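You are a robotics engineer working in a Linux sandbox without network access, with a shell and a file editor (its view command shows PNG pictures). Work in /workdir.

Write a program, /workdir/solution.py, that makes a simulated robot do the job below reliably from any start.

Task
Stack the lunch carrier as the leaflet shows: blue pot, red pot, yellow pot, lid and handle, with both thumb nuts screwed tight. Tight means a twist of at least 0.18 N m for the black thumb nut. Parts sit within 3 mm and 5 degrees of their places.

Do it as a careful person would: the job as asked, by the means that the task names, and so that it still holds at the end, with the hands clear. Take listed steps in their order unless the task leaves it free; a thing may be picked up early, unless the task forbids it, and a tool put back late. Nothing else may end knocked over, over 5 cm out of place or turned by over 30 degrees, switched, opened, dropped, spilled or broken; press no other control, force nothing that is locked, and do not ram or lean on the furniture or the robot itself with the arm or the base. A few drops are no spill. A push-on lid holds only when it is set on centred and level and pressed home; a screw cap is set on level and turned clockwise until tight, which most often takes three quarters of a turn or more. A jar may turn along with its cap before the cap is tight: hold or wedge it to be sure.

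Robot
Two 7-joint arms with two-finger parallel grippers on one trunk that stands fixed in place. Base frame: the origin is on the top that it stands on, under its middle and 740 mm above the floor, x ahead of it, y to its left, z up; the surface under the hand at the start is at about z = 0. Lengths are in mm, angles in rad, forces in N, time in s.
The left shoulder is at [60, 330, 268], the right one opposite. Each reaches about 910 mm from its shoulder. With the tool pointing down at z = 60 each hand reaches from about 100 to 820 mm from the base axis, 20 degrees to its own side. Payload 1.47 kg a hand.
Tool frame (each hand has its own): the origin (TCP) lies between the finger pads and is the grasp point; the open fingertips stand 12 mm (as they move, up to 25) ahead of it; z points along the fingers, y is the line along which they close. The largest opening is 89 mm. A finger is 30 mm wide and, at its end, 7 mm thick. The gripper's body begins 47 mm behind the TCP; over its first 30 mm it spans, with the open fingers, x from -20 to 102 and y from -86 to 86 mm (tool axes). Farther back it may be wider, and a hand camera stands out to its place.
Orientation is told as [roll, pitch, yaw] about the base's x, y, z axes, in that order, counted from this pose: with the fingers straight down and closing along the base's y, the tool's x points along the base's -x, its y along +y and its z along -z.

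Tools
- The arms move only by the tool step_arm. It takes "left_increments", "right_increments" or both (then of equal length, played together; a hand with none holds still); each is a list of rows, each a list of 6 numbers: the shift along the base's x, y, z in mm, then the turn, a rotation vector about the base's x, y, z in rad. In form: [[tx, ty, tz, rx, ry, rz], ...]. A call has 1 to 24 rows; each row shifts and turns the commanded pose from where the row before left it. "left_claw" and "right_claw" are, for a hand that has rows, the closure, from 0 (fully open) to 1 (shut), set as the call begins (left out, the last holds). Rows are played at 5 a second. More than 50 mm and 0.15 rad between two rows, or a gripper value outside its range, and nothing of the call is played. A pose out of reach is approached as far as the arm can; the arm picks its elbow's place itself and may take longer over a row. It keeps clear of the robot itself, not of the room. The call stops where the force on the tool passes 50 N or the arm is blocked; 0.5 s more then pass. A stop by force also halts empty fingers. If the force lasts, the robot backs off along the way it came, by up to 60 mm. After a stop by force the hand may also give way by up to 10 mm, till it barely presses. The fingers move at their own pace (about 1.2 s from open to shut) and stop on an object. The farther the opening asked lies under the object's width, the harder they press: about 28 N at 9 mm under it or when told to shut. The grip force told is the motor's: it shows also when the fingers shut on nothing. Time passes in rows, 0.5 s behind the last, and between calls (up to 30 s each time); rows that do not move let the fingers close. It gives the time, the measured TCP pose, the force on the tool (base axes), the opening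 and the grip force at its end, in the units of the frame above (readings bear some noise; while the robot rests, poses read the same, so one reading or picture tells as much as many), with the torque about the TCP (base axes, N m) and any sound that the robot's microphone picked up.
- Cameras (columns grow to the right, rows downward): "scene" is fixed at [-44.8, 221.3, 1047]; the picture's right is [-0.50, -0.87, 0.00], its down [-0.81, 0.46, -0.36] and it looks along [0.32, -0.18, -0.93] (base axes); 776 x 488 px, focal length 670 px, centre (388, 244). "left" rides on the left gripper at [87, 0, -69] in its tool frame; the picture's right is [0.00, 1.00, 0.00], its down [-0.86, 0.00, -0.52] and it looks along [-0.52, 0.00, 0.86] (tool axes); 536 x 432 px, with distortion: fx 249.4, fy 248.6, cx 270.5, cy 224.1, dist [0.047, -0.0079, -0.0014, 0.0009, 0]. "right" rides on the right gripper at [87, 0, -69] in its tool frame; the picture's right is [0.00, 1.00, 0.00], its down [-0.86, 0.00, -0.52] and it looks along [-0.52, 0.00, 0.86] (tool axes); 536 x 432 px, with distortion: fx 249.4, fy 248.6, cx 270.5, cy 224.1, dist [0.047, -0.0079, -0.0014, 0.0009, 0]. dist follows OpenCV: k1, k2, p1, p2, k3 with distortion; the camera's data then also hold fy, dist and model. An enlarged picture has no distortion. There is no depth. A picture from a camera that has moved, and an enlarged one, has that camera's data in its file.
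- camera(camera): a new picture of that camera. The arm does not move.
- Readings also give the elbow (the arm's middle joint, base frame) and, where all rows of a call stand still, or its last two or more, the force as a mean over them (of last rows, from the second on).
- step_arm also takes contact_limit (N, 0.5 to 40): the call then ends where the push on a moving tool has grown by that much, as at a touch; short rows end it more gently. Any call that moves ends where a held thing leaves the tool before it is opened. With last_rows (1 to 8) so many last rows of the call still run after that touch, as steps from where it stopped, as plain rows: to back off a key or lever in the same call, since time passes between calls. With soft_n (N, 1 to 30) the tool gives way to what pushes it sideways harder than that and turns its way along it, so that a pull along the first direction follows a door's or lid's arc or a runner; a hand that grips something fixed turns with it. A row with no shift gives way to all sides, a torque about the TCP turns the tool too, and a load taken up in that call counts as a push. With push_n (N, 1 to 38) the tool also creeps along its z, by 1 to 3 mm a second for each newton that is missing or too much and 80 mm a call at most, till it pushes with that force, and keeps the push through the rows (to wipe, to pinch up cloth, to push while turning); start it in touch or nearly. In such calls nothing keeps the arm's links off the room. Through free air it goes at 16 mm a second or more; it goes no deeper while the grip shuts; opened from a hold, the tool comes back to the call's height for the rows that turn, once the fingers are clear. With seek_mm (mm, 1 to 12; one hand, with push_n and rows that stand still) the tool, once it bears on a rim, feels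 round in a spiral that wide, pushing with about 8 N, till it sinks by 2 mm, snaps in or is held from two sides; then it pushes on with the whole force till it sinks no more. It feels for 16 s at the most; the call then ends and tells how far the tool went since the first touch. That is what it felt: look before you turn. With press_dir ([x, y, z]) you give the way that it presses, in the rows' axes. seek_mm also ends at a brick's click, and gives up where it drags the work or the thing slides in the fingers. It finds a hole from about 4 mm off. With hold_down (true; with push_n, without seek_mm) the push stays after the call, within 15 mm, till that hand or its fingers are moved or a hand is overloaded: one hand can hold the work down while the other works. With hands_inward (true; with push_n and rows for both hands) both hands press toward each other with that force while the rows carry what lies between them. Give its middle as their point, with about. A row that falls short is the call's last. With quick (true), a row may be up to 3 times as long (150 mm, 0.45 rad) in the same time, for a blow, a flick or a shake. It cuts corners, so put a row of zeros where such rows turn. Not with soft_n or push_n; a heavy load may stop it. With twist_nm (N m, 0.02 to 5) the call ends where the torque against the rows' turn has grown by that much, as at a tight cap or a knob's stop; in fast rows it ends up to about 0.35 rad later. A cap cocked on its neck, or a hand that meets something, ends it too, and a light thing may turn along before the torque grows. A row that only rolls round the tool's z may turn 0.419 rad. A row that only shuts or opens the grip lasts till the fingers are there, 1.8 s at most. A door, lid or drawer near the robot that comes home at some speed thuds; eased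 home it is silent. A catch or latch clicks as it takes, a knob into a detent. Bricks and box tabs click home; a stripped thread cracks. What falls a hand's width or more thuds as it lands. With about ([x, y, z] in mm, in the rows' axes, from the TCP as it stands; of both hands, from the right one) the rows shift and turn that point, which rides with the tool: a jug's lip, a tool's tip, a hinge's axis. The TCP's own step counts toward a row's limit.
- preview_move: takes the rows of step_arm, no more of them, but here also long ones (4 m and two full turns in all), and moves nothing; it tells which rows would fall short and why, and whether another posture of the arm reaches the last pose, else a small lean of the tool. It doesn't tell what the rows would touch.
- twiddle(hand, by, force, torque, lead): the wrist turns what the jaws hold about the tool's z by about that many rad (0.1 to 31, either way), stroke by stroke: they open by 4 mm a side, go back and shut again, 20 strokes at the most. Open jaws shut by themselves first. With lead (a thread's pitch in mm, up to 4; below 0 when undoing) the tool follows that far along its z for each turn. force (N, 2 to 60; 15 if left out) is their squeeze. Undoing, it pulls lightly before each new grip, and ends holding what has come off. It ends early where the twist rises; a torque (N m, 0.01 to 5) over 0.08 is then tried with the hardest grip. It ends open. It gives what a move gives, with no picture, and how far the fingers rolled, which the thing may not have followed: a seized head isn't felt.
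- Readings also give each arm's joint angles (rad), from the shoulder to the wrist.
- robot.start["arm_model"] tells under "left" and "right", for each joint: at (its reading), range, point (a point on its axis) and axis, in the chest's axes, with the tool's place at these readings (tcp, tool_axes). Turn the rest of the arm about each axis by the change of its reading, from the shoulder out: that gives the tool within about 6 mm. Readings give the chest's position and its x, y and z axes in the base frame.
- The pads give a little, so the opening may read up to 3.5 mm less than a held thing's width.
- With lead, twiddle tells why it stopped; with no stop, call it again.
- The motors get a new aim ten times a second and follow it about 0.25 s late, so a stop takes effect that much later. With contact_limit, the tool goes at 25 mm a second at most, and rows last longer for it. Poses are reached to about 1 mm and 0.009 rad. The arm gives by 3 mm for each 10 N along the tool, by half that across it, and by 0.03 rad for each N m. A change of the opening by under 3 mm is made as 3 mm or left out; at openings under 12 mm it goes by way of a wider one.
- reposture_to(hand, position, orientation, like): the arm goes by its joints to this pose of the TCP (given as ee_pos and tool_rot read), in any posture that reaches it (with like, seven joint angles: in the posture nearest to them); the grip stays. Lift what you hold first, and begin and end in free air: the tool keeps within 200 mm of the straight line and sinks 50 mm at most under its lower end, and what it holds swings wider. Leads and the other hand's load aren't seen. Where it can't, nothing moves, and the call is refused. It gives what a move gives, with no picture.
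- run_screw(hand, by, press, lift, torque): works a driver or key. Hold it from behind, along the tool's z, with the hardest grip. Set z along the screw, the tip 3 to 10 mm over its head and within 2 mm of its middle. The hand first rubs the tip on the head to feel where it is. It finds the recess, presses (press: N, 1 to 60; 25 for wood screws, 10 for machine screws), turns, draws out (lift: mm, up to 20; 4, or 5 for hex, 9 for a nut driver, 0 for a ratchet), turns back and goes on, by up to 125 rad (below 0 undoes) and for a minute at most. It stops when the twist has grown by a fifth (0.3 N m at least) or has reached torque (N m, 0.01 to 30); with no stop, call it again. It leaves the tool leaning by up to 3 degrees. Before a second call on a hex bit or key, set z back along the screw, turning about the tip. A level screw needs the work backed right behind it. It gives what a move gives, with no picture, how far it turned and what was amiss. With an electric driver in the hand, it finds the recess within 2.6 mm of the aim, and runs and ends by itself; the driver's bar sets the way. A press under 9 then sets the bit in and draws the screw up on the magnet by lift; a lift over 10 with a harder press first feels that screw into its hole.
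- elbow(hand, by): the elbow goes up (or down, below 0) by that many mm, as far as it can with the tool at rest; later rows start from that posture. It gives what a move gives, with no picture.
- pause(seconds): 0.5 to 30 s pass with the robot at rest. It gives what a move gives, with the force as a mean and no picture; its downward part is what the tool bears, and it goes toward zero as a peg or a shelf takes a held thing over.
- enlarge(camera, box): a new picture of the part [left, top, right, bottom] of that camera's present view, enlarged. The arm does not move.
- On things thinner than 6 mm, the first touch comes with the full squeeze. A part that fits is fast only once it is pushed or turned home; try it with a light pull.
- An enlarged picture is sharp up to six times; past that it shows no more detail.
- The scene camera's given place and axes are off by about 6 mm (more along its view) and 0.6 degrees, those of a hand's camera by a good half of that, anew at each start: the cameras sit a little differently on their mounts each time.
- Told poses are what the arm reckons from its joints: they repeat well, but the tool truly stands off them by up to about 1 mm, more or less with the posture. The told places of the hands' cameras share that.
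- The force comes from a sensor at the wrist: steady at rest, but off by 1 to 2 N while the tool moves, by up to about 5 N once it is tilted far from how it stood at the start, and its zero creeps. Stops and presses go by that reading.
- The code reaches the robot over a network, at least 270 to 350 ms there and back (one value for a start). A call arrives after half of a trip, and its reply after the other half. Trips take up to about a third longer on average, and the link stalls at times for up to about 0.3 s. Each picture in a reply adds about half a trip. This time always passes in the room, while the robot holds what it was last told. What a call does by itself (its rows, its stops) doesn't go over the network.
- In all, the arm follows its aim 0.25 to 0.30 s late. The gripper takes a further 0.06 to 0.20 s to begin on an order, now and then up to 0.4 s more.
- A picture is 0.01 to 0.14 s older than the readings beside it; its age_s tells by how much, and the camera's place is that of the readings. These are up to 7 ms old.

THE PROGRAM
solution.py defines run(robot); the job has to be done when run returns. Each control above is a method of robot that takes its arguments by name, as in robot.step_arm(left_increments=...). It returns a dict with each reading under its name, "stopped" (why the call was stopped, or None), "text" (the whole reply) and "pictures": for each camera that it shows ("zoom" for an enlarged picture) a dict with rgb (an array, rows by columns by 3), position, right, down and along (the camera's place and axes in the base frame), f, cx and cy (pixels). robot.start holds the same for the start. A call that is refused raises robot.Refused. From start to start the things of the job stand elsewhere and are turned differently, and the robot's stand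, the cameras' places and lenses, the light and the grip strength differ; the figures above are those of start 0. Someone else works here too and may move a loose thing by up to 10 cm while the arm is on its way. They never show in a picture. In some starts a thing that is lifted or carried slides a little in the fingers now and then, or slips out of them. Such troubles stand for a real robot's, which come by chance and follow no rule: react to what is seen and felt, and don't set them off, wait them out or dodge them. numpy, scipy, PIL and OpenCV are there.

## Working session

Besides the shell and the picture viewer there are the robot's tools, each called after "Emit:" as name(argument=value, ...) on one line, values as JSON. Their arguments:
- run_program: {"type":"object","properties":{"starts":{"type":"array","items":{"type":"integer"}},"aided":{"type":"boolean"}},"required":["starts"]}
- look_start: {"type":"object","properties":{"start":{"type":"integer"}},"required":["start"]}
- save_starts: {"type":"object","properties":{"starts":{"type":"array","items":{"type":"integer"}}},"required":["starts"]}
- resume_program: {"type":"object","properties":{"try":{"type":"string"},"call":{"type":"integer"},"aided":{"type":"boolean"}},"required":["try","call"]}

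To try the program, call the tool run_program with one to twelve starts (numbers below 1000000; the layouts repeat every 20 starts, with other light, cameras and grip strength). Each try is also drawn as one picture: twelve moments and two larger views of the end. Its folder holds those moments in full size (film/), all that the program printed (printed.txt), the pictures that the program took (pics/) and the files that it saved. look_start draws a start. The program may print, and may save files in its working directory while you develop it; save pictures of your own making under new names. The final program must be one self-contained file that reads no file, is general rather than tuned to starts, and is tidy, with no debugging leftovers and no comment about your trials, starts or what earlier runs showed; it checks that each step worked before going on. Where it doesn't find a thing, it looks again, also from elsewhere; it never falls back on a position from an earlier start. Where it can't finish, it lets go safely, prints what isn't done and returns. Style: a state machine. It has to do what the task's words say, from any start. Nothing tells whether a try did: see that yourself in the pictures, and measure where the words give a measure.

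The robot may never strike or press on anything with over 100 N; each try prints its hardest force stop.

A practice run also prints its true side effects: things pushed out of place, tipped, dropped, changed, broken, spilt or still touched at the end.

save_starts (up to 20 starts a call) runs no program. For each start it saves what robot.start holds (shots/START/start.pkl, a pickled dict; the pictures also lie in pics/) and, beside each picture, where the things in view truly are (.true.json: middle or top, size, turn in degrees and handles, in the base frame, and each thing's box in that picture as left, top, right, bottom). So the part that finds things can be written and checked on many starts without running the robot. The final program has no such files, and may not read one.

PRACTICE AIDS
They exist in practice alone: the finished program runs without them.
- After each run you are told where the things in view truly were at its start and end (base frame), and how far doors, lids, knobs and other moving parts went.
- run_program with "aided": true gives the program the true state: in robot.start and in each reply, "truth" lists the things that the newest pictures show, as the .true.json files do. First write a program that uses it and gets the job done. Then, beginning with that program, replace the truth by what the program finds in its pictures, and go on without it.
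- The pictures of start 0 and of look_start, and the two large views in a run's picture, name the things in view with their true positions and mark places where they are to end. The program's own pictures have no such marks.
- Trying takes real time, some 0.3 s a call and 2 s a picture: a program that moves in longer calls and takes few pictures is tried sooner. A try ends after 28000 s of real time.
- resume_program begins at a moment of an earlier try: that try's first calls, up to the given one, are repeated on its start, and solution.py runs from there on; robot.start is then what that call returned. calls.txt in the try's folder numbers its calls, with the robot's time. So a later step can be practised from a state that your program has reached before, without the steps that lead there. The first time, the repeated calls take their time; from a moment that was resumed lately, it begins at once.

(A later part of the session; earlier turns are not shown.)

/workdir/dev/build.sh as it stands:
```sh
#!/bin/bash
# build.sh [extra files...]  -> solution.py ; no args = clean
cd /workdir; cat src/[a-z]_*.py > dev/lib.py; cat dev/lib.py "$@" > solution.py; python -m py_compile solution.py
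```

Emit:
run_program(starts=[92,93,94,95,96,97,98,99], aided=true)

```text
start 92: the program ran to its end; ended at 1282 s after 591 calls; force stops 0; side effects: none; picture: runs/040_start92/film.png
truly, at the start (base frame, mm): lunch carrier frame middle [337.0, 147.0, 88.0], turned 35.0 degrees; blue lunch pot middle [375.0, 406.0, 27.0], turned -86.0 degrees; red lunch pot middle [393.0, -85.0, 27.0], turned -90.0 degrees; yellow lunch pot middle [229.0, 395.0, 27.0], turned -86.0 degrees; white lunch pot lid middle [245.0, -57.0, 21.0], turned -90.0 degrees; carrying handle middle [340.0, -213.0, 41.0], turned 0.0 degrees; black thumb nut middle [76.0, -162.0, 8.0], turned 11.0 degrees; black thumb nut middle [73.0, -231.0, 8.0], turned -66.0 degrees; lunch carrier leaflet middle [585.0, 145.0, 133.0], turned -90.0 degrees; brown parts tray middle [320.0, -115.0, 9.0], turned -90.0 degrees; brown parts tray middle [302.0, 401.0, 7.0], turned -86.0 degrees
truly, at the end (base frame, mm): lunch carrier frame middle [337.0, 148.0, 88.0], turned 33.0 degrees; blue lunch pot middle [338.0, 148.0, 28.0], turned -146.0 degrees; red lunch pot middle [337.0, 148.0, 68.0], turned -147.0 degrees; yellow lunch pot middle [338.0, 147.0, 108.0], turned 33.0 degrees; white lunch pot lid middle [339.0, 148.0, 140.0], turned -80.0 degrees; carrying handle middle [338.0, 148.0, 162.0], turned 33.0 degrees; black thumb nut middle [275.0, 107.0, 170.0], turned -10.0 degrees; black thumb nut middle [399.0, 188.0, 170.0], turned -79.0 degrees; brown parts tray middle [302.0, 401.0, 7.0], turned -86.0 degrees
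The carrier is stacked and both nuts are tight.
CHECK 6 tw -1 -7 -5 7 15 24 26 | nut turned 0.2 deg
CHECK 7 tw -8 38 33 | nut turned 0.2 deg

start 93: the program ran to its end; ended at 1220 s after 566 calls; force stops 0; side effects: none; picture: runs/040_start93/film.png
truly, at the start (base frame, mm): lunch carrier frame middle [351.0, 151.0, 88.0], turned -6.0 degrees; blue lunch pot middle [426.0, 403.0, 27.0], turned -85.0 degrees; red lunch pot middle [443.0, -85.0, 27.0], turned -90.0 degrees; yellow lunch pot middle [281.0, 392.0, 27.0], turned -85.0 degrees; white lunch pot lid middle [295.0, -57.0, 21.0], turned -90.0 degrees; carrying handle middle [390.0, -213.0, 41.0], turned 0.0 degrees; black thumb nut middle [154.0, -154.0, 8.0], turned -78.0 degrees; black thumb nut middle [77.0, -196.0, 8.0], turned -135.0 degrees; lunch carrier leaflet middle [635.0, 145.0, 133.0], turned -90.0 degrees; brown parts tray middle [370.0, -115.0, 9.0], turned -90.0 degrees; brown parts tray middle [354.0, 397.0, 7.0], turned -85.0 degrees
truly, at the end (base frame, mm): lunch carrier frame middle [351.0, 151.0, 88.0], turned -8.0 degrees; blue lunch pot middle [351.0, 151.0, 28.0], turned 172.0 degrees; red lunch pot middle [351.0, 151.0, 68.0], turned -8.0 degrees; yellow lunch pot middle [350.0, 151.0, 108.0], turned 172.0 degrees; white lunch pot lid middle [351.0, 152.0, 140.0], turned -97.0 degrees; carrying handle middle [351.0, 151.0, 162.0], turned 173.0 degrees; black thumb nut middle [424.0, 141.0, 170.0], turned -159.0 degrees; black thumb nut middle [277.0, 161.0, 169.0], turned 4.0 degrees; brown parts tray middle [354.0, 397.0, 7.0], turned -85.0 degrees
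nut: it has slipped out of the fingers
The carrier is stacked and both nuts are tight.
CHECK 6 tw 1 21 30 | nut turned 0.5 deg
CHECK 7 tw 1 28 29 | nut turned 0.1 deg

start 94: the program ran to its end; ended at 1173 s after 562 calls; force stops 0; side effects: none; picture: runs/040_start94/film.png
truly, at the start (base frame, mm): lunch carrier frame middle [273.0, 158.0, 88.0], turned -165.0 degrees; blue lunch pot middle [413.0, 433.0, 27.0], turned -95.0 degrees; red lunch pot middle [443.0, -85.0, 27.0], turned -90.0 degrees; yellow lunch pot middle [277.0, 437.0, 27.0], turned 84.0 degrees; white lunch pot lid middle [295.0, -57.0, 21.0], turned -90.0 degrees; carrying handle middle [390.0, -213.0, 41.0], turned 0.0 degrees; black thumb nut middle [162.0, -170.0, 8.0], turned -174.0 degrees; black thumb nut middle [315.0, -264.0, 8.0], turned -157.0 degrees; lunch carrier leaflet middle [635.0, 145.0, 133.0], turned -90.0 degrees; brown parts tray middle [340.0, 439.0, 7.0], turned -95.0 degrees; brown parts tray middle [370.0, -115.0, 9.0], turned -90.0 degrees
truly, at the end (base frame, mm): lunch carrier frame middle [268.0, 160.0, 88.0], turned -171.0 degrees; blue lunch pot middle [268.0, 161.0, 28.0], turned 9.0 degrees; red lunch pot middle [268.0, 161.0, 68.0], turned 8.0 degrees; yellow lunch pot middle [268.0, 160.0, 108.0], turned -172.0 degrees; white lunch pot lid middle [268.0, 162.0, 140.0], turned -82.0 degrees; carrying handle middle [268.0, 161.0, 162.0], turned -171.0 degrees; black thumb nut middle [341.0, 171.0, 169.0], turned 126.0 degrees; black thumb nut middle [195.0, 149.0, 170.0], turned 112.0 degrees; brown parts tray middle [340.0, 439.0, 7.0], turned -95.0 degrees
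The carrier is stacked and both nuts are tight.
CHECK 6 tw 6 32 30 | nut turned 1.3 deg
CHECK 7 tw -4 2 0 13 18 25 34 | nut turned 0.1 deg

start 95: the program ran to its end; ended at 1200 s after 567 calls; force stops 0; side effects: none; picture: runs/040_start95/film.png
truly, at the start (base frame, mm): lunch carrier frame middle [421.0, 153.0, 88.0], turned -53.0 degrees; blue lunch pot middle [431.0, 414.0, 27.0], turned -94.0 degrees; red lunch pot middle [443.0, -85.0, 27.0], turned -90.0 degrees; yellow lunch pot middle [275.0, 483.0, 27.0], turned 112.0 degrees; white lunch pot lid middle [295.0, -57.0, 21.0], turned -90.0 degrees; carrying handle middle [390.0, -213.0, 41.0], turned 0.0 degrees; black thumb nut middle [181.0, -230.0, 8.0], turned -162.0 degrees; black thumb nut middle [179.0, -112.0, 8.0], turned -168.0 degrees; brown parts tray middle [370.0, -115.0, 9.0], turned -90.0 degrees; lunch carrier leaflet middle [635.0, 145.0, 133.0], turned -90.0 degrees; brown parts tray middle [358.0, 419.0, 7.0], turned -94.0 degrees
truly, at the end (base frame, mm): lunch carrier frame middle [417.0, 156.0, 88.0], turned -56.0 degrees; blue lunch pot middle [418.0, 155.0, 28.0], turned -57.0 degrees; red lunch pot middle [418.0, 155.0, 68.0], turned -57.0 degrees; yellow lunch pot middle [418.0, 155.0, 108.0], turned 123.0 degrees; white lunch pot lid middle [418.0, 155.0, 140.0], turned -83.0 degrees; carrying handle middle [417.0, 156.0, 162.0], turned 123.0 degrees; black thumb nut middle [376.0, 218.0, 169.0], turned -128.0 degrees; black thumb nut middle [458.0, 94.0, 170.0], turned -138.0 degrees; brown parts tray middle [358.0, 419.0, 7.0], turned -94.0 degrees
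nut: the hand did not get where it was to go
The carrier is stacked and both nuts are tight.
CHECK 6 tw 6 26 48 | nut turned 0.2 deg
CHECK 7 tw -4 -1 -1 -1 4 19 26 35 | nut turned 0.6 deg

start 96: the program ran to its end; ended at 1183 s after 544 calls; force stops 0; side effects: none; picture: runs/040_start96/film.png
truly, at the start (base frame, mm): lunch carrier frame middle [291.0, 117.0, 88.0], turned 175.0 degrees; blue lunch pot middle [365.0, 440.0, 27.0], turned -81.0 degrees; red lunch pot middle [393.0, -85.0, 27.0], turned -90.0 degrees; yellow lunch pot middle [221.0, 418.0, 27.0], turned -81.0 degrees; white lunch pot lid middle [245.0, -57.0, 21.0], turned -90.0 degrees; carrying handle middle [340.0, -213.0, 41.0], turned 0.0 degrees; black thumb nut middle [144.0, -112.0, 8.0], turned 72.0 degrees; black thumb nut middle [292.0, -152.0, 13.0], turned -117.0 degrees; lunch carrier leaflet middle [584.0, 95.0, 133.0], turned -90.0 degrees; brown parts tray middle [320.0, -115.0, 9.0], turned -90.0 degrees; brown parts tray middle [293.0, 429.0, 7.0], turned -81.0 degrees
truly, at the end (base frame, mm): lunch carrier frame middle [292.0, 117.0, 88.0], turned 174.0 degrees; blue lunch pot middle [293.0, 115.0, 28.0], turned -7.0 degrees; red lunch pot middle [293.0, 117.0, 68.0], turned -6.0 degrees; yellow lunch pot middle [292.0, 116.0, 108.0], turned 174.0 degrees; white lunch pot lid middle [292.0, 117.0, 140.0], turned -121.0 degrees; carrying handle middle [293.0, 115.0, 162.0], turned 173.0 degrees; black thumb nut middle [219.0, 125.0, 169.0], turned 10.0 degrees; black thumb nut middle [366.0, 108.0, 170.0], turned 131.0 degrees; brown parts tray middle [293.0, 429.0, 7.0], turned -81.0 degrees
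The carrier is stacked and both nuts are tight.
CHECK 6 tw 1 0 -2 10 22 17 24 | nut turned 0.7 deg
CHECK 7 tw 1 25 28 | nut turned 0.0 deg

start 97: the program ran to its end; ended at 1152 s after 540 calls; force stops 0; side effects: none; picture: runs/040_start97/film.png
truly, at the start (base frame, mm): lunch carrier frame middle [406.0, 98.0, 88.0], turned -132.0 degrees; blue lunch pot middle [415.0, 382.0, 27.0], turned -91.0 degrees; red lunch pot middle [443.0, -135.0, 27.0], turned -90.0 degrees; yellow lunch pot middle [255.0, 455.0, 27.0], turned -4.0 degrees; white lunch pot lid middle [295.0, -107.0, 21.0], turned -90.0 degrees; carrying handle middle [390.0, -263.0, 41.0], turned 0.0 degrees; black thumb nut middle [192.0, -204.0, 8.0], turned -25.0 degrees; black thumb nut middle [265.0, -250.0, 13.0], turned 63.0 degrees; brown parts tray middle [370.0, -165.0, 9.0], turned -90.0 degrees; lunch carrier leaflet middle [633.0, 77.0, 133.0], turned -90.0 degrees
truly, at the end (base frame, mm): lunch carrier frame middle [407.0, 100.0, 88.0], turned -135.0 degrees; blue lunch pot middle [408.0, 100.0, 28.0], turned -135.0 degrees; red lunch pot middle [406.0, 101.0, 68.0], turned -135.0 degrees; yellow lunch pot middle [408.0, 100.0, 108.0], turned 45.0 degrees; white lunch pot lid middle [408.0, 100.0, 140.0], turned -80.0 degrees; carrying handle middle [407.0, 100.0, 162.0], turned 45.0 degrees; black thumb nut middle [459.0, 152.0, 169.0], turned 171.0 degrees; black thumb nut middle [355.0, 47.0, 170.0], turned -4.0 degrees; brown parts tray middle [342.0, 385.0, 7.0], turned -91.0 degrees
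The carrier is stacked and both nuts are tight.
CHECK 6 tw -9 -2 -2 11 18 22 21 | nut turned 0.2 deg
CHECK 7 tw -2 -3 -5 9 18 26 32 | nut turned -0.0 deg

start 98: the program ran to its end; ended at 1100 s after 519 calls; force stops 0; side effects: none; picture: runs/040_start98/film.png
truly, at the start (base frame, mm): lunch carrier frame middle [285.0, 118.0, 88.0], turned -4.0 degrees; blue lunch pot middle [415.0, 419.0, 27.0], turned -90.0 degrees; red lunch pot middle [443.0, -85.0, 27.0], turned -90.0 degrees; yellow lunch pot middle [269.0, 418.0, 27.0], turned -90.0 degrees; white lunch pot lid middle [295.0, -57.0, 21.0], turned -90.0 degrees; carrying handle middle [390.0, -213.0, 41.0], turned 0.0 degrees; black thumb nut middle [320.0, -155.0, 13.0], turned -90.0 degrees; black thumb nut middle [266.0, -206.0, 13.0], turned 33.0 degrees; brown parts tray middle [370.0, -115.0, 9.0], turned -90.0 degrees; lunch carrier leaflet middle [635.0, 145.0, 133.0], turned -90.0 degrees; brown parts tray middle [342.0, 419.0, 7.0], turned -90.0 degrees
truly, at the end (base frame, mm): lunch carrier frame middle [284.0, 116.0, 88.0], turned -6.0 degrees; blue lunch pot middle [284.0, 116.0, 28.0], turned -7.0 degrees; red lunch pot middle [284.0, 116.0, 68.0], turned -6.0 degrees; yellow lunch pot middle [284.0, 116.0, 108.0], turned 173.0 degrees; white lunch pot lid middle [285.0, 117.0, 140.0], turned -144.0 degrees; carrying handle middle [283.0, 116.0, 162.0], turned 174.0 degrees; black thumb nut middle [357.0, 108.0, 170.0], turned 170.0 degrees; black thumb nut middle [210.0, 124.0, 169.0], turned 77.0 degrees; brown parts tray middle [342.0, 419.0, 7.0], turned -90.0 degrees
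The carrier is stacked and both nuts are tight.
CHECK 6 tw -1 15 14 13 7 8 7 8 5 -7 5 -2 -3 -12 | nut turned 0.0 deg
CHECK 7 tw 2 44 39 | nut turned 1.0 deg

start 99: the program ran to its end; ended at 1131 s after 532 calls; force stops 0; side effects: none; picture: runs/040_start99/film.png
truly, at the start (base frame, mm): lunch carrier frame middle [415.0, 151.0, 88.0], turned 176.0 degrees; blue lunch pot middle [428.0, 391.0, 27.0], turned -95.0 degrees; red lunch pot middle [443.0, -85.0, 27.0], turned -90.0 degrees; yellow lunch pot middle [283.0, 404.0, 27.0], turned -95.0 degrees; white lunch pot lid middle [295.0, -57.0, 21.0], turned -90.0 degrees; carrying handle middle [390.0, -213.0, 41.0], turned 0.0 degrees; black thumb nut middle [348.0, -164.0, 13.0], turned 47.0 degrees; black thumb nut middle [202.0, -169.0, 8.0], turned -104.0 degrees; lunch carrier leaflet middle [635.0, 145.0, 133.0], turned -90.0 degrees; brown parts tray middle [370.0, -115.0, 9.0], turned -90.0 degrees; brown parts tray middle [356.0, 397.0, 7.0], turned -95.0 degrees
truly, at the end (base frame, mm): lunch carrier frame middle [414.0, 150.0, 88.0], turned 174.0 degrees; blue lunch pot middle [414.0, 149.0, 28.0], turned -6.0 degrees; red lunch pot middle [414.0, 150.0, 68.0], turned -6.0 degrees; yellow lunch pot middle [415.0, 151.0, 108.0], turned 174.0 degrees; white lunch pot lid middle [415.0, 151.0, 140.0], turned -85.0 degrees; carrying handle middle [413.0, 151.0, 162.0], turned 174.0 degrees; black thumb nut middle [488.0, 143.0, 170.0], turned -67.0 degrees; black thumb nut middle [340.0, 158.0, 170.0], turned 46.0 degrees; brown parts tray middle [356.0, 397.0, 7.0], turned -95.0 degrees
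lid: the fingers missed it
The carrier is stacked and both nuts are tight.
CHECK 6 tw -3 -1 -1 12 21 25 | nut turned -0.1 deg
CHECK 7 tw 1 24 24 | nut turned 1.2 deg
```

```bash
cd /workdir && dev/build.sh && cmp solution.py tmp/solution_039.py && echo clean; for s in 95 99 93; do echo "== $s"; grep -n -B9 -A7 '>> [a-z]* *[a-z]*:' runs/040_start$s/dbg.txt | cut -c1-210; done
```

```text
clean
== 95
178-   true frame [421,153,88]/-53/t0 part [378,211,190]/-75/t2 [179,-112,8]/-168/t0
179-575s start_nut nut 
180-   ! step_arm stopped in row 8 (right hand): the force on the tool changed [376.2, 212.3, 202.8] [-0.2, 0.6, 0.1] 26.0
181-   m90 NUT [380.2 208.4 158.8]/145.6/t12.3 sc 0.36 n 106  [376,212,176]/-75/t0 [179,-112,8]/-168/t0
182-   m91 NUT [377.2 212.4 169. ]/141.5/t0.1 sc 0.53 n 105  [376,212,176]/-75/t0 [179,-112,8]/-168/t0
183-   slid [-1.1  0.1  0.6  0.  -0.3 -0.8] held [-0.5  0.6 27.4] open 26.0
184-584s screw nut 
185-   m92 NUT [377.4 212.3 168.7]/141.4/t0.3 sc 0.61 n 123  [376,212,176]/-75/t0 [179,-112,8]/-168/t0
186-   tw -3
187:>> nut: the hand did not get where it was to go
188-586s recover nut 
189-591s inspect_nut nut 
190-   m93 carrier [423.3 152.9   0.3]/127.1/t0.3 sc 0.39 n 471  
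191-   m94 NUT [377.2 212.4 169. ]/141.6/t0.2 sc 0.65 n 120  [376,212,176]/-75/t0 [179,-112,8]/-168/t0
192-   true frame [421,153,88]/-53/t0 part [376,212,176]/-75/t0 [179,-112,8]/-168/t0
193-593s take_nut nut 
194-   m95 NUT [377.3 212.4 168.8]/141.4/t0.1 sc 0.66 n 122  [376,212,176]/-75/t0 [179,-112,8]/-168/t0
== 99
89-290s inspect yellow pot 
90-   m32 POT [416.4 150.3  86.2]/-4.2/t0.5 sc 0.62 n 251  
91-   true frame [415,151,88]/176/t0 part [416,150,108]/176/t0
92-292s search lid 
93-301s approach lid 
94-   grasp right open 48 lean 0.00 yaw -1.68 
95-   m33 LID [295.6 -56.8   6.2]/-0.0/t0.0 sc 0.76 n 151  [295,-57,21]/-90/t0
96-   true frame [415,151,88]/176/t0 part [295,-57,21]/-90/t0
97-316s pick lid 
98:>> lid: the fingers missed it
99-324s recover lid 
100-   extra {'right hand out of reach, approached as far as the arm can': 'row 1'}
101-331s search lid 
102-334s approach lid 
103-   grasp right open 48 lean 0.00 yaw -1.68 
104-   m34 LID [346.3 -68.8   6.2]/-0.0/t0.0 sc 0.75 n 151  [346,-69,21]/-91/t0
105-   true frame [415,151,88]/176/t0 part [346,-69,21]/-91/t0
== 93
230-793s approach nut 
231-   grasp right open 36 lean -0.30 yaw -1.56 
232-   m132 nut_at [ 153.3 -154.1] NUTS [ 154.6 -153.5    0.9]/66.5/t0.0 0.73
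233-   true frame [350,151,88]/-7/t0 part [154,-154,8]/-78/t0 [276,160,169]/5/t0
234-823s pick nut 
235-   m133 NUT [ 154.2 -147.5   34.9]/65.4/t0.3 sc 0.64 n 120  [154,-148,42]/-78/t0 [276,160,169]/5/t0
236-   slid [ 0.1 -0.3 -0.1  0.6 -0.2  1. ] held [ 5.2  0.1 30.6] open 27.6
237-   extra {'heard': 'thud'}
238-   ! step_arm stopped in row 9 (right hand): the held thing left the tool; [153.1, -95.8, 229.6] [-0.1, -0.2, -0.1] 0.0
239:>> nut: it has slipped out of the fingers
240-837s recover nut 
241-   extra {'right hand out of reach, approached as far as the arm can': 'row 1'}
242-843s search nut 
243-   m137 nut_at [ 154.4 -111. ] NUTS [ 154.1 -110.5   -2.3]/58.9/t0.0 0.76
244-   m141 nut_at [ 114.1 -549.1] None
245-   m145 nut_at [ 150.1 -546.1] None
246-   m149 nut_at [ 9.1 -3.1] None
```

```bash
cd /workdir && awk '$1>=578 && $1<=600' runs/040_start95/log.txt | cut -c1-230; echo; awk '$1>=314 && $1<=336' runs/040_start99/log.txt | cut -c1-230; grep -c "out of reach" runs/040_start9*/dbg.txt; grep -B3 -A12 "approached as far" runs/040_start99/text.txt | head -50 | cut -c1-250
```

```text
579.8 step_arm r n8 {'contact_limit': 7} | [375.9, 212.9, 196.3] [0.005, -0.026, -0.911] F[-2.9, 2.1, 5.6] T[-0.14, 0.23, 0.0] op26.0 q3 0.38 q7 -1.04 
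583.6 step_arm r n1 {'right_claw': 0.58} | [375.9, 212.8, 196.2] [0.005, -0.026, -0.911] F[0.2, 0.3, 0.2] T[-0.04, 0.05, -0.01] op37.2 q3 0.38 q7 -1.04 
586.5 step_arm r n5 {} | [378.5, 210.5, 193.7] [-0.005, -0.002, -0.281] F[0.2, 0.3, 0.5] T[-0.04, 0.06, -0.03] op37.2 q3 0.50 q7 -1.66 
588.1 step_arm r n1 {'right_claw': 0.54} | [379.0, 210.2, 193.6] [-0.005, -0.004, -0.285] F[0.3, 0.4, 0.2] T[-0.05, 0.06, 0.0] op40.0 q3 0.50 q7 -1.65 
589.8 step_arm r n4 {} | [379.2, 210.1, 218.7] [-0.005, -0.004, -0.285] F[0.4, 0.3, 0.1] T[-0.03, 0.08, -0.01] op40.0 q3 0.50 q7 -1.66 
590.9 step_arm r n1 {} | [378.2, 210.5, 248.9] [-0.005, -0.002, -0.285] F[0.5, 0.2, -0.3] T[-0.02, 0.11, 0.0] op40.0 q3 0.51 q7 -1.67 
593.1 step_arm r n7 {'right_claw': 0.0} | [377.4, 211.9, 282.2] [0.004, -0.002, -0.928] F[0.2, 0.4, 0.2] T[-0.06, 0.05, -0.02] op88.8 q3 0.41 q7 -1.06 
598.6 step_arm r n1 {'right_claw': 0.58} | [377.7, 212.1, 251.5] [0.0, -0.002, -0.918] F[0.3, 0.6, 0.3] T[-0.09, 0.07, -0.01] op36.8 q3 0.41 q7 -1.06 

316.4 step_arm r n4 {'contact_limit': 8, 'right_claw': 0.46} | [295.3, -56.2, 99.2] [0.004, -0.004, -1.677] F[0.5, 0.3, 0.3] T[-0.05, 0.07, 0.01] op48.0 q3 1.26 q7 -1.03 
319.2 step_arm r n1 {'contact_limit': 8} | [296.0, -57.4, 75.5] [0.002, 0.007, -1.677] F[-0.1, 0.1, 0.2] T[-0.01, -0.02, 0.02] op48.0 q3 1.38 q7 -1.02 
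322.1 step_arm r n10 {'contact_limit': 3} | [295.6, -56.5, 48.4] [-0.003, 0.0, -1.677] F[0.0, -0.3, 0.3] T[0.04, -0.01, 0.02] op48.0 q3 1.66 q7 -1.00 
324.0 step_arm r n1 {'right_claw': 1.0} | [295.6, -56.5, 48.4] [-0.003, 0.0, -1.677] F[0.0, -0.3, 0.3] T[0.04, 0.0, 0.02] op0.0 q3 1.66 q7 -1.00 
325.7 step_arm r n1 {'right_claw': 0.55} | [295.6, -56.5, 48.4] [-0.003, 0.0, -1.677] F[0.0, -0.2, 0.2] T[0.03, -0.01, 0.02] op40.0 q3 1.66 q7 -1.00 
327.4 step_arm r n4 {} | [295.6, -56.6, 74.1] [-0.002, 0.002, -1.677] F[-0.1, -0.3, 0.0] T[0.03, -0.02, 0.02] op40.0 q3 1.40 q7 -1.00 
329.1 step_arm r n4 {} | [296.2, -57.1, 249.4] [0.005, -0.004, -1.675] F[0.2, 0.2, 0.2] T[-0.05, 0.03, 0.01] op40.0 q3 0.87 q7 -1.05 
330.9 elbow r n0 {'hand': 'right', 'by': 400} | [296.5, -57.1, 249.0] [0.002, -0.005, -1.677] F[0.6, -0.2, 0.3] T[0.03, 0.07, 0.02] op40.0 q3 0.27 q7 -0.70 
334.0 step_arm r n11 {'right_claw': 0.0} | [404.1, -159.9, 323.6] [0.002, 0.352, -0.698] F[0.7, 0.1, 0.1] T[-0.02, 0.09, 0.03] op88.8 q3 -0.30 q7 -2.15 
runs/040_start92/dbg.txt:6
runs/040_start93/dbg.txt:3
runs/040_start94/dbg.txt:6
runs/040_start95/dbg.txt:7
runs/040_start96/dbg.txt:6
runs/040_start97/dbg.txt:6
runs/040_start98/dbg.txt:6
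runs/040_start99/dbg.txt:5
right_grip_force: 0.2
right_joint angles: [1.662, 0.002, -1.257, 1.74, 0.141, 1.721, -2.738]
right_elbow: [108.1, -309.0, 561.0]
right hand out of reach, approached as far as the arm can: row 1
chest position: [0.1, 0.1, 268.0]
chest axes: [[1.0, 0.0, 0.0], [0.0, 1.0, 0.0], [0.0, 0.0, 1.0]]

t: 120.9
left_ee_pos: [300.3, 480.5, 339.5]
left_tool_rot: [0.0, 0.004, 1.501]
left_force: [0.2, 0.3, 0.0]
left_ft_torque: [-0.04, 0.03, 0.0]
left_opening: 88.4
left_grip_force: 0.1
left_joint angles: [0.211, -0.794, -0.492, 2.281, -0.34, 1.592, -1.794]
left_elbow: [-108.0, 391.0, 506.1]
--
right_grip_force: 0.0
right_joint angles: [-0.173, 0.003, 0.689, 2.051, 0.002, 1.093, 1.0]
right_elbow: [106.9, -304.0, 561.1]
right hand out of reach, approached as far as the arm can: row 1
chest position: [0.1, 0.1, 268.0]
chest axes: [[1.0, 0.0, 0.0], [0.0, 1.0, 0.0], [0.0, 0.0, 1.0]]

t: 161.5
left_ee_pos: [300.2, 480.6, 339.5]
left_tool_rot: [0.0, 0.004, 1.503]
left_force: [0.2, 0.3, 0.1]
left_ft_torque: [-0.05, 0.03, 0.0]
left_opening: 88.4
left_grip_force: 0.1
left_joint angles: [0.211, -0.796, -0.492, 2.281, -0.34, 1.592, -1.794]
left_elbow: [-108.0, 391.0, 506.1]
--
left_grip_force: 0.1
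left_joint angles: [0.628, -0.276, -0.827, 1.92, -0.15, 1.759, -2.988]
left_elbow: [46.0, 388.1, 560.2]
left hand out of reach, approached as far as the arm can: row 1
right_ee_pos: [301.0, -480.6, 340.4]
right_tool_rot: [0.002, -0.007, -1.499]
right_force: [0.5, 0.3, 0.3]
right_ft_torque: [-0.04, 0.07, 0.01]
right_opening: 88.8
right_grip_force: 0.1
right_joint angles: [-0.637, -0.668, 0.056, 2.299, 0.03, 1.504, -2.238]
right_elbow: [-51.1, -244.0, 531.1]
chest position: [0.1, 0.1, 268.0]
chest axes: [[1.0, 0.0, 0.0], [0.0, 1.0, 0.0], [0.0, 0.0, 1.0]]

t: 238.4
```

Emit:
run_program(starts=[112,113,114,115,116,117,118,119,121,127,129,134], aided=false)

```text
start 112: the program ran to its end; ended at 1184 s after 528 calls; force stops 0; side effects: none; picture: runs/041_start112/film.png
truly, at the start (base frame, mm): lunch carrier frame middle [337.0, 147.0, 88.0], turned 35.0 degrees; blue lunch pot middle [375.0, 406.0, 27.0], turned -86.0 degrees; red lunch pot middle [393.0, -85.0, 27.0], turned -90.0 degrees; yellow lunch pot middle [229.0, 395.0, 27.0], turned -86.0 degrees; white lunch pot lid middle [245.0, -57.0, 21.0], turned -90.0 degrees; carrying handle middle [340.0, -213.0, 41.0], turned 0.0 degrees; black thumb nut middle [76.0, -162.0, 8.0], turned 11.0 degrees; lunch carrier leaflet middle [585.0, 145.0, 133.0], turned -90.0 degrees; brown parts tray middle [320.0, -115.0, 9.0], turned -90.0 degrees; brown parts tray middle [302.0, 401.0, 7.0], turned -86.0 degrees
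truly, at the end (base frame, mm): lunch carrier frame middle [336.0, 147.0, 88.0], turned 33.0 degrees; blue lunch pot middle [336.0, 147.0, 28.0], turned -147.0 degrees; red lunch pot middle [336.0, 147.0, 68.0], turned -147.0 degrees; yellow lunch pot middle [336.0, 147.0, 108.0], turned 33.0 degrees; white lunch pot lid middle [337.0, 147.0, 140.0], turned -81.0 degrees; carrying handle middle [336.0, 148.0, 162.0], turned 33.0 degrees; black thumb nut middle [274.0, 107.0, 170.0], turned -4.0 degrees; black thumb nut middle [398.0, 187.0, 170.0], turned -85.0 degrees; brown parts tray middle [302.0, 401.0, 7.0], turned -86.0 degrees
The carrier is stacked and both nuts are tight.

start 113: the program ran to its end; ended at 1300 s after 604 calls; force stops 0; side effects: none; picture: runs/041_start113/film.png
truly, at the start (base frame, mm): lunch carrier frame middle [351.0, 151.0, 88.0], turned -6.0 degrees; blue lunch pot middle [427.0, 403.0, 27.0], turned -85.0 degrees; red lunch pot middle [443.0, -85.0, 27.0], turned -90.0 degrees; yellow lunch pot middle [281.0, 391.0, 27.0], turned -85.0 degrees; white lunch pot lid middle [295.0, -57.0, 21.0], turned -90.0 degrees; carrying handle middle [390.0, -213.0, 41.0], turned 0.0 degrees; black thumb nut middle [154.0, -154.0, 8.0], turned -79.0 degrees; brown parts tray middle [370.0, -115.0, 9.0], turned -90.0 degrees; lunch carrier leaflet middle [635.0, 145.0, 133.0], turned -90.0 degrees; brown parts tray middle [354.0, 397.0, 7.0], turned -85.0 degrees
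truly, at the end (base frame, mm): lunch carrier frame middle [352.0, 147.0, 88.0], turned -12.0 degrees; blue lunch pot middle [353.0, 147.0, 28.0], turned 168.0 degrees; red lunch pot middle [352.0, 147.0, 68.0], turned -12.0 degrees; yellow lunch pot middle [353.0, 147.0, 108.0], turned 168.0 degrees; white lunch pot lid middle [353.0, 146.0, 140.0], turned -90.0 degrees; carrying handle middle [352.0, 146.0, 162.0], turned 168.0 degrees; black thumb nut middle [425.0, 131.0, 170.0], turned -144.0 degrees; black thumb nut middle [280.0, 162.0, 169.0], turned -19.0 degrees; brown parts tray middle [354.0, 397.0, 7.0], turned -85.0 degrees
handle: it has slipped out of the fingers
The carrier is stacked and both nuts are tight.

start 114: the program ran to its end; ended at 1155 s after 535 calls; force stops 0; side effects: none; picture: runs/041_start114/film.png
truly, at the start (base frame, mm): lunch carrier frame middle [273.0, 158.0, 88.0], turned -165.0 degrees; blue lunch pot middle [413.0, 433.0, 27.0], turned -95.0 degrees; red lunch pot middle [443.0, -85.0, 27.0], turned -90.0 degrees; yellow lunch pot middle [277.0, 437.0, 27.0], turned 84.0 degrees; white lunch pot lid middle [295.0, -57.0, 21.0], turned -90.0 degrees; carrying handle middle [390.0, -213.0, 41.0], turned 0.0 degrees; black thumb nut middle [162.0, -170.0, 8.0], turned -174.0 degrees; black thumb nut middle [315.0, -264.0, 8.0], turned -157.0 degrees; lunch carrier leaflet middle [635.0, 145.0, 133.0], turned -90.0 degrees; brown parts tray middle [370.0, -115.0, 9.0], turned -90.0 degrees; brown parts tray middle [340.0, 439.0, 7.0], turned -95.0 degrees
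truly, at the end (base frame, mm): lunch carrier frame middle [273.0, 158.0, 88.0], turned -166.0 degrees; blue lunch pot middle [274.0, 158.0, 28.0], turned -167.0 degrees; red lunch pot middle [273.0, 157.0, 68.0], turned 14.0 degrees; yellow lunch pot middle [273.0, 158.0, 108.0], turned -167.0 degrees; white lunch pot lid middle [274.0, 158.0, 140.0], turned -76.0 degrees; carrying handle middle [272.0, 158.0, 162.0], turned -166.0 degrees; black thumb nut middle [345.0, 176.0, 169.0], turned 103.0 degrees; black thumb nut middle [202.0, 140.0, 170.0], turned 152.0 degrees; brown parts tray middle [340.0, 439.0, 7.0], turned -95.0 degrees
handle: it met a rod's tip
The carrier is stacked and both nuts are tight.

start 115: the program ran to its end; ended at 1141 s after 535 calls; force stops 0; side effects: none; picture: runs/041_start115/film.png
truly, at the start (base frame, mm): lunch carrier frame middle [421.0, 153.0, 88.0], turned -53.0 degrees; blue lunch pot middle [431.0, 414.0, 27.0], turned -94.0 degrees; red lunch pot middle [443.0, -85.0, 27.0], turned -90.0 degrees; yellow lunch pot middle [275.0, 483.0, 27.0], turned 112.0 degrees; white lunch pot lid middle [295.0, -57.0, 21.0], turned -90.0 degrees; carrying handle middle [390.0, -213.0, 41.0], turned 0.0 degrees; black thumb nut middle [181.0, -230.0, 8.0], turned -162.0 degrees; black thumb nut middle [179.0, -112.0, 8.0], turned -168.0 degrees; lunch carrier leaflet middle [635.0, 145.0, 133.0], turned -90.0 degrees; brown parts tray middle [370.0, -115.0, 9.0], turned -90.0 degrees; brown parts tray middle [358.0, 419.0, 7.0], turned -94.0 degrees
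truly, at the end (base frame, mm): lunch carrier frame middle [427.0, 147.0, 88.0], turned -56.0 degrees; blue lunch pot middle [427.0, 147.0, 28.0], turned -55.0 degrees; red lunch pot middle [426.0, 147.0, 68.0], turned -56.0 degrees; yellow lunch pot middle [427.0, 146.0, 108.0], turned 124.0 degrees; white lunch pot lid middle [427.0, 146.0, 140.0], turned -85.0 degrees; carrying handle middle [426.0, 148.0, 162.0], turned 124.0 degrees; black thumb nut middle [385.0, 208.0, 170.0], turned -102.0 degrees; black thumb nut middle [468.0, 86.0, 170.0], turned -154.0 degrees; brown parts tray middle [358.0, 419.0, 7.0], turned -94.0 degrees
nut: the hand did not get where it was to go
The carrier is stacked and both nuts are tight.

start 116: the program ran to its end; ended at 1116 s after 521 calls; force stops 0; side effects: none; picture: runs/041_start116/film.png
truly, at the start (base frame, mm): lunch carrier frame middle [291.0, 117.0, 88.0], turned 175.0 degrees; blue lunch pot middle [365.0, 440.0, 27.0], turned -81.0 degrees; red lunch pot middle [393.0, -85.0, 27.0], turned -90.0 degrees; yellow lunch pot middle [221.0, 418.0, 27.0], turned -81.0 degrees; white lunch pot lid middle [245.0, -57.0, 21.0], turned -90.0 degrees; carrying handle middle [340.0, -213.0, 41.0], turned 0.0 degrees; black thumb nut middle [144.0, -112.0, 8.0], turned 72.0 degrees; black thumb nut middle [292.0, -152.0, 13.0], turned -117.0 degrees; lunch carrier leaflet middle [584.0, 95.0, 133.0], turned -90.0 degrees; brown parts tray middle [320.0, -115.0, 9.0], turned -90.0 degrees; brown parts tray middle [293.0, 429.0, 7.0], turned -81.0 degrees
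truly, at the end (base frame, mm): lunch carrier frame middle [291.0, 116.0, 88.0], turned 173.0 degrees; blue lunch pot middle [291.0, 116.0, 28.0], turned -7.0 degrees; red lunch pot middle [291.0, 117.0, 68.0], turned -7.0 degrees; yellow lunch pot middle [291.0, 117.0, 108.0], turned 173.0 degrees; white lunch pot lid middle [290.0, 117.0, 140.0], turned -121.0 degrees; carrying handle middle [290.0, 116.0, 162.0], turned 173.0 degrees; black thumb nut middle [364.0, 107.0, 170.0], turned -42.0 degrees; black thumb nut middle [217.0, 125.0, 169.0], turned -56.0 degrees; brown parts tray middle [293.0, 429.0, 7.0], turned -81.0 degrees
nut: it is not where it was
nut: the fingers met something
The carrier is stacked and both nuts are tight.

start 117: the program ran to its end; ended at 1140 s after 518 calls; force stops 0; side effects: none; picture: runs/041_start117/film.png
truly, at the start (base frame, mm): lunch carrier frame middle [406.0, 98.0, 88.0], turned -132.0 degrees; blue lunch pot middle [415.0, 382.0, 27.0], turned -91.0 degrees; red lunch pot middle [443.0, -135.0, 27.0], turned -90.0 degrees; yellow lunch pot middle [255.0, 455.0, 27.0], turned -4.0 degrees; white lunch pot lid middle [295.0, -107.0, 21.0], turned -90.0 degrees; carrying handle middle [390.0, -263.0, 41.0], turned 0.0 degrees; black thumb nut middle [192.0, -204.0, 8.0], turned -25.0 degrees; black thumb nut middle [265.0, -250.0, 13.0], turned 63.0 degrees; brown parts tray middle [370.0, -165.0, 9.0], turned -90.0 degrees; lunch carrier leaflet middle [633.0, 77.0, 133.0], turned -90.0 degrees; brown parts tray middle [342.0, 384.0, 7.0], turned -91.0 degrees
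truly, at the end (base frame, mm): lunch carrier frame middle [405.0, 98.0, 88.0], turned -136.0 degrees; blue lunch pot middle [406.0, 97.0, 28.0], turned -136.0 degrees; red lunch pot middle [405.0, 98.0, 68.0], turned -136.0 degrees; yellow lunch pot middle [406.0, 97.0, 108.0], turned 44.0 degrees; white lunch pot lid middle [406.0, 98.0, 140.0], turned -76.0 degrees; carrying handle middle [405.0, 98.0, 162.0], turned 44.0 degrees; black thumb nut middle [458.0, 150.0, 169.0], turned 166.0 degrees; black thumb nut middle [352.0, 46.0, 170.0], turned 6.0 degrees; brown parts tray middle [342.0, 385.0, 7.0], turned -91.0 degrees
The carrier is stacked and both nuts are tight.

start 118: the program ran to its end; ended at 1043 s after 494 calls; force stops 0; side effects: none; picture: runs/041_start118/film.png
truly, at the start (base frame, mm): lunch carrier frame middle [285.0, 118.0, 88.0], turned -4.0 degrees; blue lunch pot middle [415.0, 419.0, 27.0], turned -90.0 degrees; red lunch pot middle [443.0, -85.0, 27.0], turned -90.0 degrees; yellow lunch pot middle [269.0, 418.0, 27.0], turned -90.0 degrees; white lunch pot lid middle [295.0, -57.0, 21.0], turned -90.0 degrees; carrying handle middle [390.0, -213.0, 41.0], turned 0.0 degrees; black thumb nut middle [320.0, -155.0, 13.0], turned -90.0 degrees; black thumb nut middle [266.0, -206.0, 13.0], turned 33.0 degrees; lunch carrier leaflet middle [635.0, 145.0, 133.0], turned -90.0 degrees; brown parts tray middle [370.0, -115.0, 9.0], turned -90.0 degrees; brown parts tray middle [342.0, 419.0, 7.0], turned -90.0 degrees
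truly, at the end (base frame, mm): lunch carrier frame middle [285.0, 117.0, 88.0], turned -6.0 degrees; blue lunch pot middle [285.0, 116.0, 28.0], turned -6.0 degrees; red lunch pot middle [285.0, 116.0, 68.0], turned -6.0 degrees; yellow lunch pot middle [286.0, 116.0, 108.0], turned 174.0 degrees; white lunch pot lid middle [286.0, 115.0, 140.0], turned -144.0 degrees; carrying handle middle [285.0, 116.0, 162.0], turned 174.0 degrees; black thumb nut middle [359.0, 109.0, 170.0], turned 176.0 degrees; black thumb nut middle [211.0, 124.0, 169.0], turned 49.0 degrees; brown parts tray middle [342.0, 419.0, 7.0], turned -90.0 degrees
The carrier is stacked and both nuts are tight.

start 119: the program ran to its end; ended at 1178 s after 523 calls; force stops 0; side effects: none; picture: runs/041_start119/film.png
truly, at the start (base frame, mm): lunch carrier frame middle [415.0, 151.0, 88.0], turned 176.0 degrees; blue lunch pot middle [428.0, 391.0, 27.0], turned -95.0 degrees; red lunch pot middle [443.0, -85.0, 27.0], turned -90.0 degrees; yellow lunch pot middle [283.0, 404.0, 27.0], turned -95.0 degrees; white lunch pot lid middle [295.0, -57.0, 21.0], turned -90.0 degrees; carrying handle middle [390.0, -213.0, 41.0], turned 0.0 degrees; black thumb nut middle [348.0, -164.0, 13.0], turned 47.0 degrees; black thumb nut middle [202.0, -169.0, 8.0], turned -104.0 degrees; lunch carrier leaflet middle [635.0, 145.0, 133.0], turned -90.0 degrees; brown parts tray middle [370.0, -115.0, 9.0], turned -90.0 degrees; brown parts tray middle [356.0, 397.0, 7.0], turned -95.0 degrees
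truly, at the end (base frame, mm): lunch carrier frame middle [415.0, 150.0, 88.0], turned 174.0 degrees; blue lunch pot middle [415.0, 150.0, 28.0], turned -6.0 degrees; red lunch pot middle [414.0, 150.0, 68.0], turned -6.0 degrees; yellow lunch pot middle [415.0, 150.0, 108.0], turned 174.0 degrees; white lunch pot lid middle [414.0, 151.0, 140.0], turned -84.0 degrees; carrying handle middle [414.0, 150.0, 162.0], turned 174.0 degrees; black thumb nut middle [488.0, 142.0, 170.0], turned -66.0 degrees; black thumb nut middle [341.0, 158.0, 170.0], turned 39.0 degrees; brown parts tray middle [356.0, 397.0, 7.0], turned -95.0 degrees
The carrier is stacked and both nuts are tight.

start 121: the program ran to its end; ended at 1075 s after 508 calls; force stops 0; side effects: none; picture: runs/041_start121/film.png
truly, at the start (base frame, mm): lunch carrier frame middle [400.0, 204.0, 88.0], turned 168.0 degrees; blue lunch pot middle [429.0, 459.0, 27.0], turned -85.0 degrees; red lunch pot middle [443.0, -35.0, 27.0], turned -90.0 degrees; yellow lunch pot middle [284.0, 447.0, 27.0], turned -85.0 degrees; white lunch pot lid middle [295.0, -7.0, 21.0], turned -90.0 degrees; carrying handle middle [390.0, -163.0, 41.0], turned 0.0 degrees; black thumb nut middle [344.0, -213.0, 8.0], turned -23.0 degrees; black thumb nut middle [130.0, -80.0, 8.0], turned 19.0 degrees; brown parts tray middle [370.0, -65.0, 9.0], turned -90.0 degrees; lunch carrier leaflet middle [635.0, 195.0, 133.0], turned -90.0 degrees; brown parts tray middle [356.0, 453.0, 7.0], turned -85.0 degrees
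truly, at the end (base frame, mm): lunch carrier frame middle [401.0, 205.0, 88.0], turned 166.0 degrees; blue lunch pot middle [401.0, 205.0, 28.0], turned 166.0 degrees; red lunch pot middle [401.0, 205.0, 68.0], turned -14.0 degrees; yellow lunch pot middle [402.0, 204.0, 108.0], turned 165.0 degrees; white lunch pot lid middle [402.0, 204.0, 140.0], turned -80.0 degrees; carrying handle middle [401.0, 204.0, 162.0], turned 165.0 degrees; black thumb nut middle [473.0, 187.0, 170.0], turned 91.0 degrees; black thumb nut middle [329.0, 223.0, 169.0], turned 43.0 degrees; brown parts tray middle [356.0, 453.0, 7.0], turned -85.0 degrees
The carrier is stacked and both nuts are tight.

start 127: the program ran to its end; ended at 1186 s after 571 calls; force stops 0; side effects: none; picture: runs/041_start127/film.png
truly, at the start (base frame, mm): lunch carrier frame middle [312.0, 148.0, 88.0], turned 11.0 degrees; blue lunch pot middle [416.0, 406.0, 27.0], turned -87.0 degrees; red lunch pot middle [443.0, -85.0, 27.0], turned -90.0 degrees; yellow lunch pot middle [270.0, 397.0, 27.0], turned -87.0 degrees; white lunch pot lid middle [295.0, -57.0, 21.0], turned -90.0 degrees; carrying handle middle [390.0, -213.0, 41.0], turned 0.0 degrees; black thumb nut middle [320.0, -155.0, 13.0], turned -90.0 degrees; black thumb nut middle [116.0, -208.0, 8.0], turned -104.0 degrees; brown parts tray middle [370.0, -115.0, 9.0], turned -90.0 degrees; lunch carrier leaflet middle [635.0, 145.0, 133.0], turned -90.0 degrees; brown parts tray middle [343.0, 402.0, 7.0], turned -87.0 degrees
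truly, at the end (base frame, mm): lunch carrier frame middle [312.0, 148.0, 88.0], turned 10.0 degrees; blue lunch pot middle [312.0, 147.0, 28.0], turned 10.0 degrees; red lunch pot middle [313.0, 148.0, 68.0], turned 10.0 degrees; yellow lunch pot middle [313.0, 148.0, 108.0], turned 9.0 degrees; white lunch pot lid middle [312.0, 150.0, 140.0], turned -80.0 degrees; carrying handle middle [312.0, 149.0, 162.0], turned -171.0 degrees; black thumb nut middle [385.0, 160.0, 169.0], turned 117.0 degrees; black thumb nut middle [239.0, 135.0, 170.0], turned -122.0 degrees; brown parts tray middle [343.0, 402.0, 7.0], turned -87.0 degrees
lid: the fingers missed it
The carrier is stacked and both nuts are tight.

start 129: the program ran to its end; ended at 1205 s after 538 calls; force stops 0; side effects: none; picture: runs/041_start129/film.png
truly, at the start (base frame, mm): lunch carrier frame middle [339.0, 104.0, 88.0], turned -179.0 degrees; blue lunch pot middle [371.0, 349.0, 27.0], turned -98.0 degrees; red lunch pot middle [393.0, -135.0, 27.0], turned -90.0 degrees; yellow lunch pot middle [226.0, 368.0, 27.0], turned -98.0 degrees; white lunch pot lid middle [245.0, -107.0, 21.0], turned -90.0 degrees; carrying handle middle [340.0, -263.0, 41.0], turned 0.0 degrees; black thumb nut middle [189.0, -274.0, 13.0], turned -116.0 degrees; black thumb nut middle [76.0, -235.0, 8.0], turned -71.0 degrees; lunch carrier leaflet middle [585.0, 95.0, 133.0], turned -90.0 degrees; brown parts tray middle [320.0, -165.0, 9.0], turned -90.0 degrees
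truly, at the end (base frame, mm): lunch carrier frame middle [338.0, 104.0, 88.0], turned 180.0 degrees; blue lunch pot middle [339.0, 103.0, 28.0], turned 0.0 degrees; red lunch pot middle [339.0, 104.0, 68.0], turned 0.0 degrees; yellow lunch pot middle [338.0, 104.0, 108.0], turned 180.0 degrees; white lunch pot lid middle [338.0, 105.0, 140.0], turned -78.0 degrees; carrying handle middle [338.0, 104.0, 162.0], turned 180.0 degrees; black thumb nut middle [264.0, 104.0, 170.0], turned -145.0 degrees; black thumb nut middle [412.0, 103.0, 169.0], turned -129.0 degrees; brown parts tray middle [299.0, 358.0, 7.0], turned -98.0 degrees
The carrier is stacked and both nuts are tight.

start 134: the program ran to its end; ended at 2581 s after 1153 calls; force stops 0; side effects: vianda nut on the floor; picture: runs/041_start134/film.png
truly, at the start (base frame, mm): lunch carrier frame middle [273.0, 158.0, 88.0], turned -165.0 degrees; blue lunch pot middle [413.0, 433.0, 27.0], turned -95.0 degrees; red lunch pot middle [443.0, -85.0, 27.0], turned -90.0 degrees; yellow lunch pot middle [277.0, 437.0, 27.0], turned 84.0 degrees; white lunch pot lid middle [295.0, -57.0, 21.0], turned -90.0 degrees; carrying handle middle [390.0, -213.0, 41.0], turned 0.0 degrees; black thumb nut middle [162.0, -170.0, 8.0], turned -174.0 degrees; black thumb nut middle [315.0, -264.0, 8.0], turned -157.0 degrees; brown parts tray middle [370.0, -115.0, 9.0], turned -90.0 degrees; lunch carrier leaflet middle [635.0, 145.0, 133.0], turned -90.0 degrees; brown parts tray middle [340.0, 439.0, 7.0], turned -95.0 degrees
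truly, at the end (base frame, mm): lunch carrier frame middle [274.0, 159.0, 88.0], turned -166.0 degrees; blue lunch pot middle [275.0, 160.0, 28.0], turned 14.0 degrees; red lunch pot middle [275.0, 159.0, 68.0], turned 15.0 degrees; yellow lunch pot middle [275.0, 159.0, 109.0], turned -166.0 degrees; white lunch pot lid middle [275.0, 159.0, 140.0], turned -75.0 degrees; carrying handle middle [274.0, 160.0, 163.0], turned -166.0 degrees; black thumb nut middle [346.0, 177.0, 169.0], turned 124.0 degrees; brown parts tray middle [340.0, 439.0, 7.0], turned -95.0 degrees
nut: it has slipped out of the fingers
nut: it is not to be seen
nut: it is not to be seen
nut: it is not to be seen
nut: it is not to be seen
nut: it is not to be seen
nut: it is not to be seen
nut: it is not to be seen
nut: it is not to be seen
nut: it is not to be seen
nut: it is not to be seen
nut: it is not to be seen
Not done: screwing the second nut tight, tightening the first nut
```

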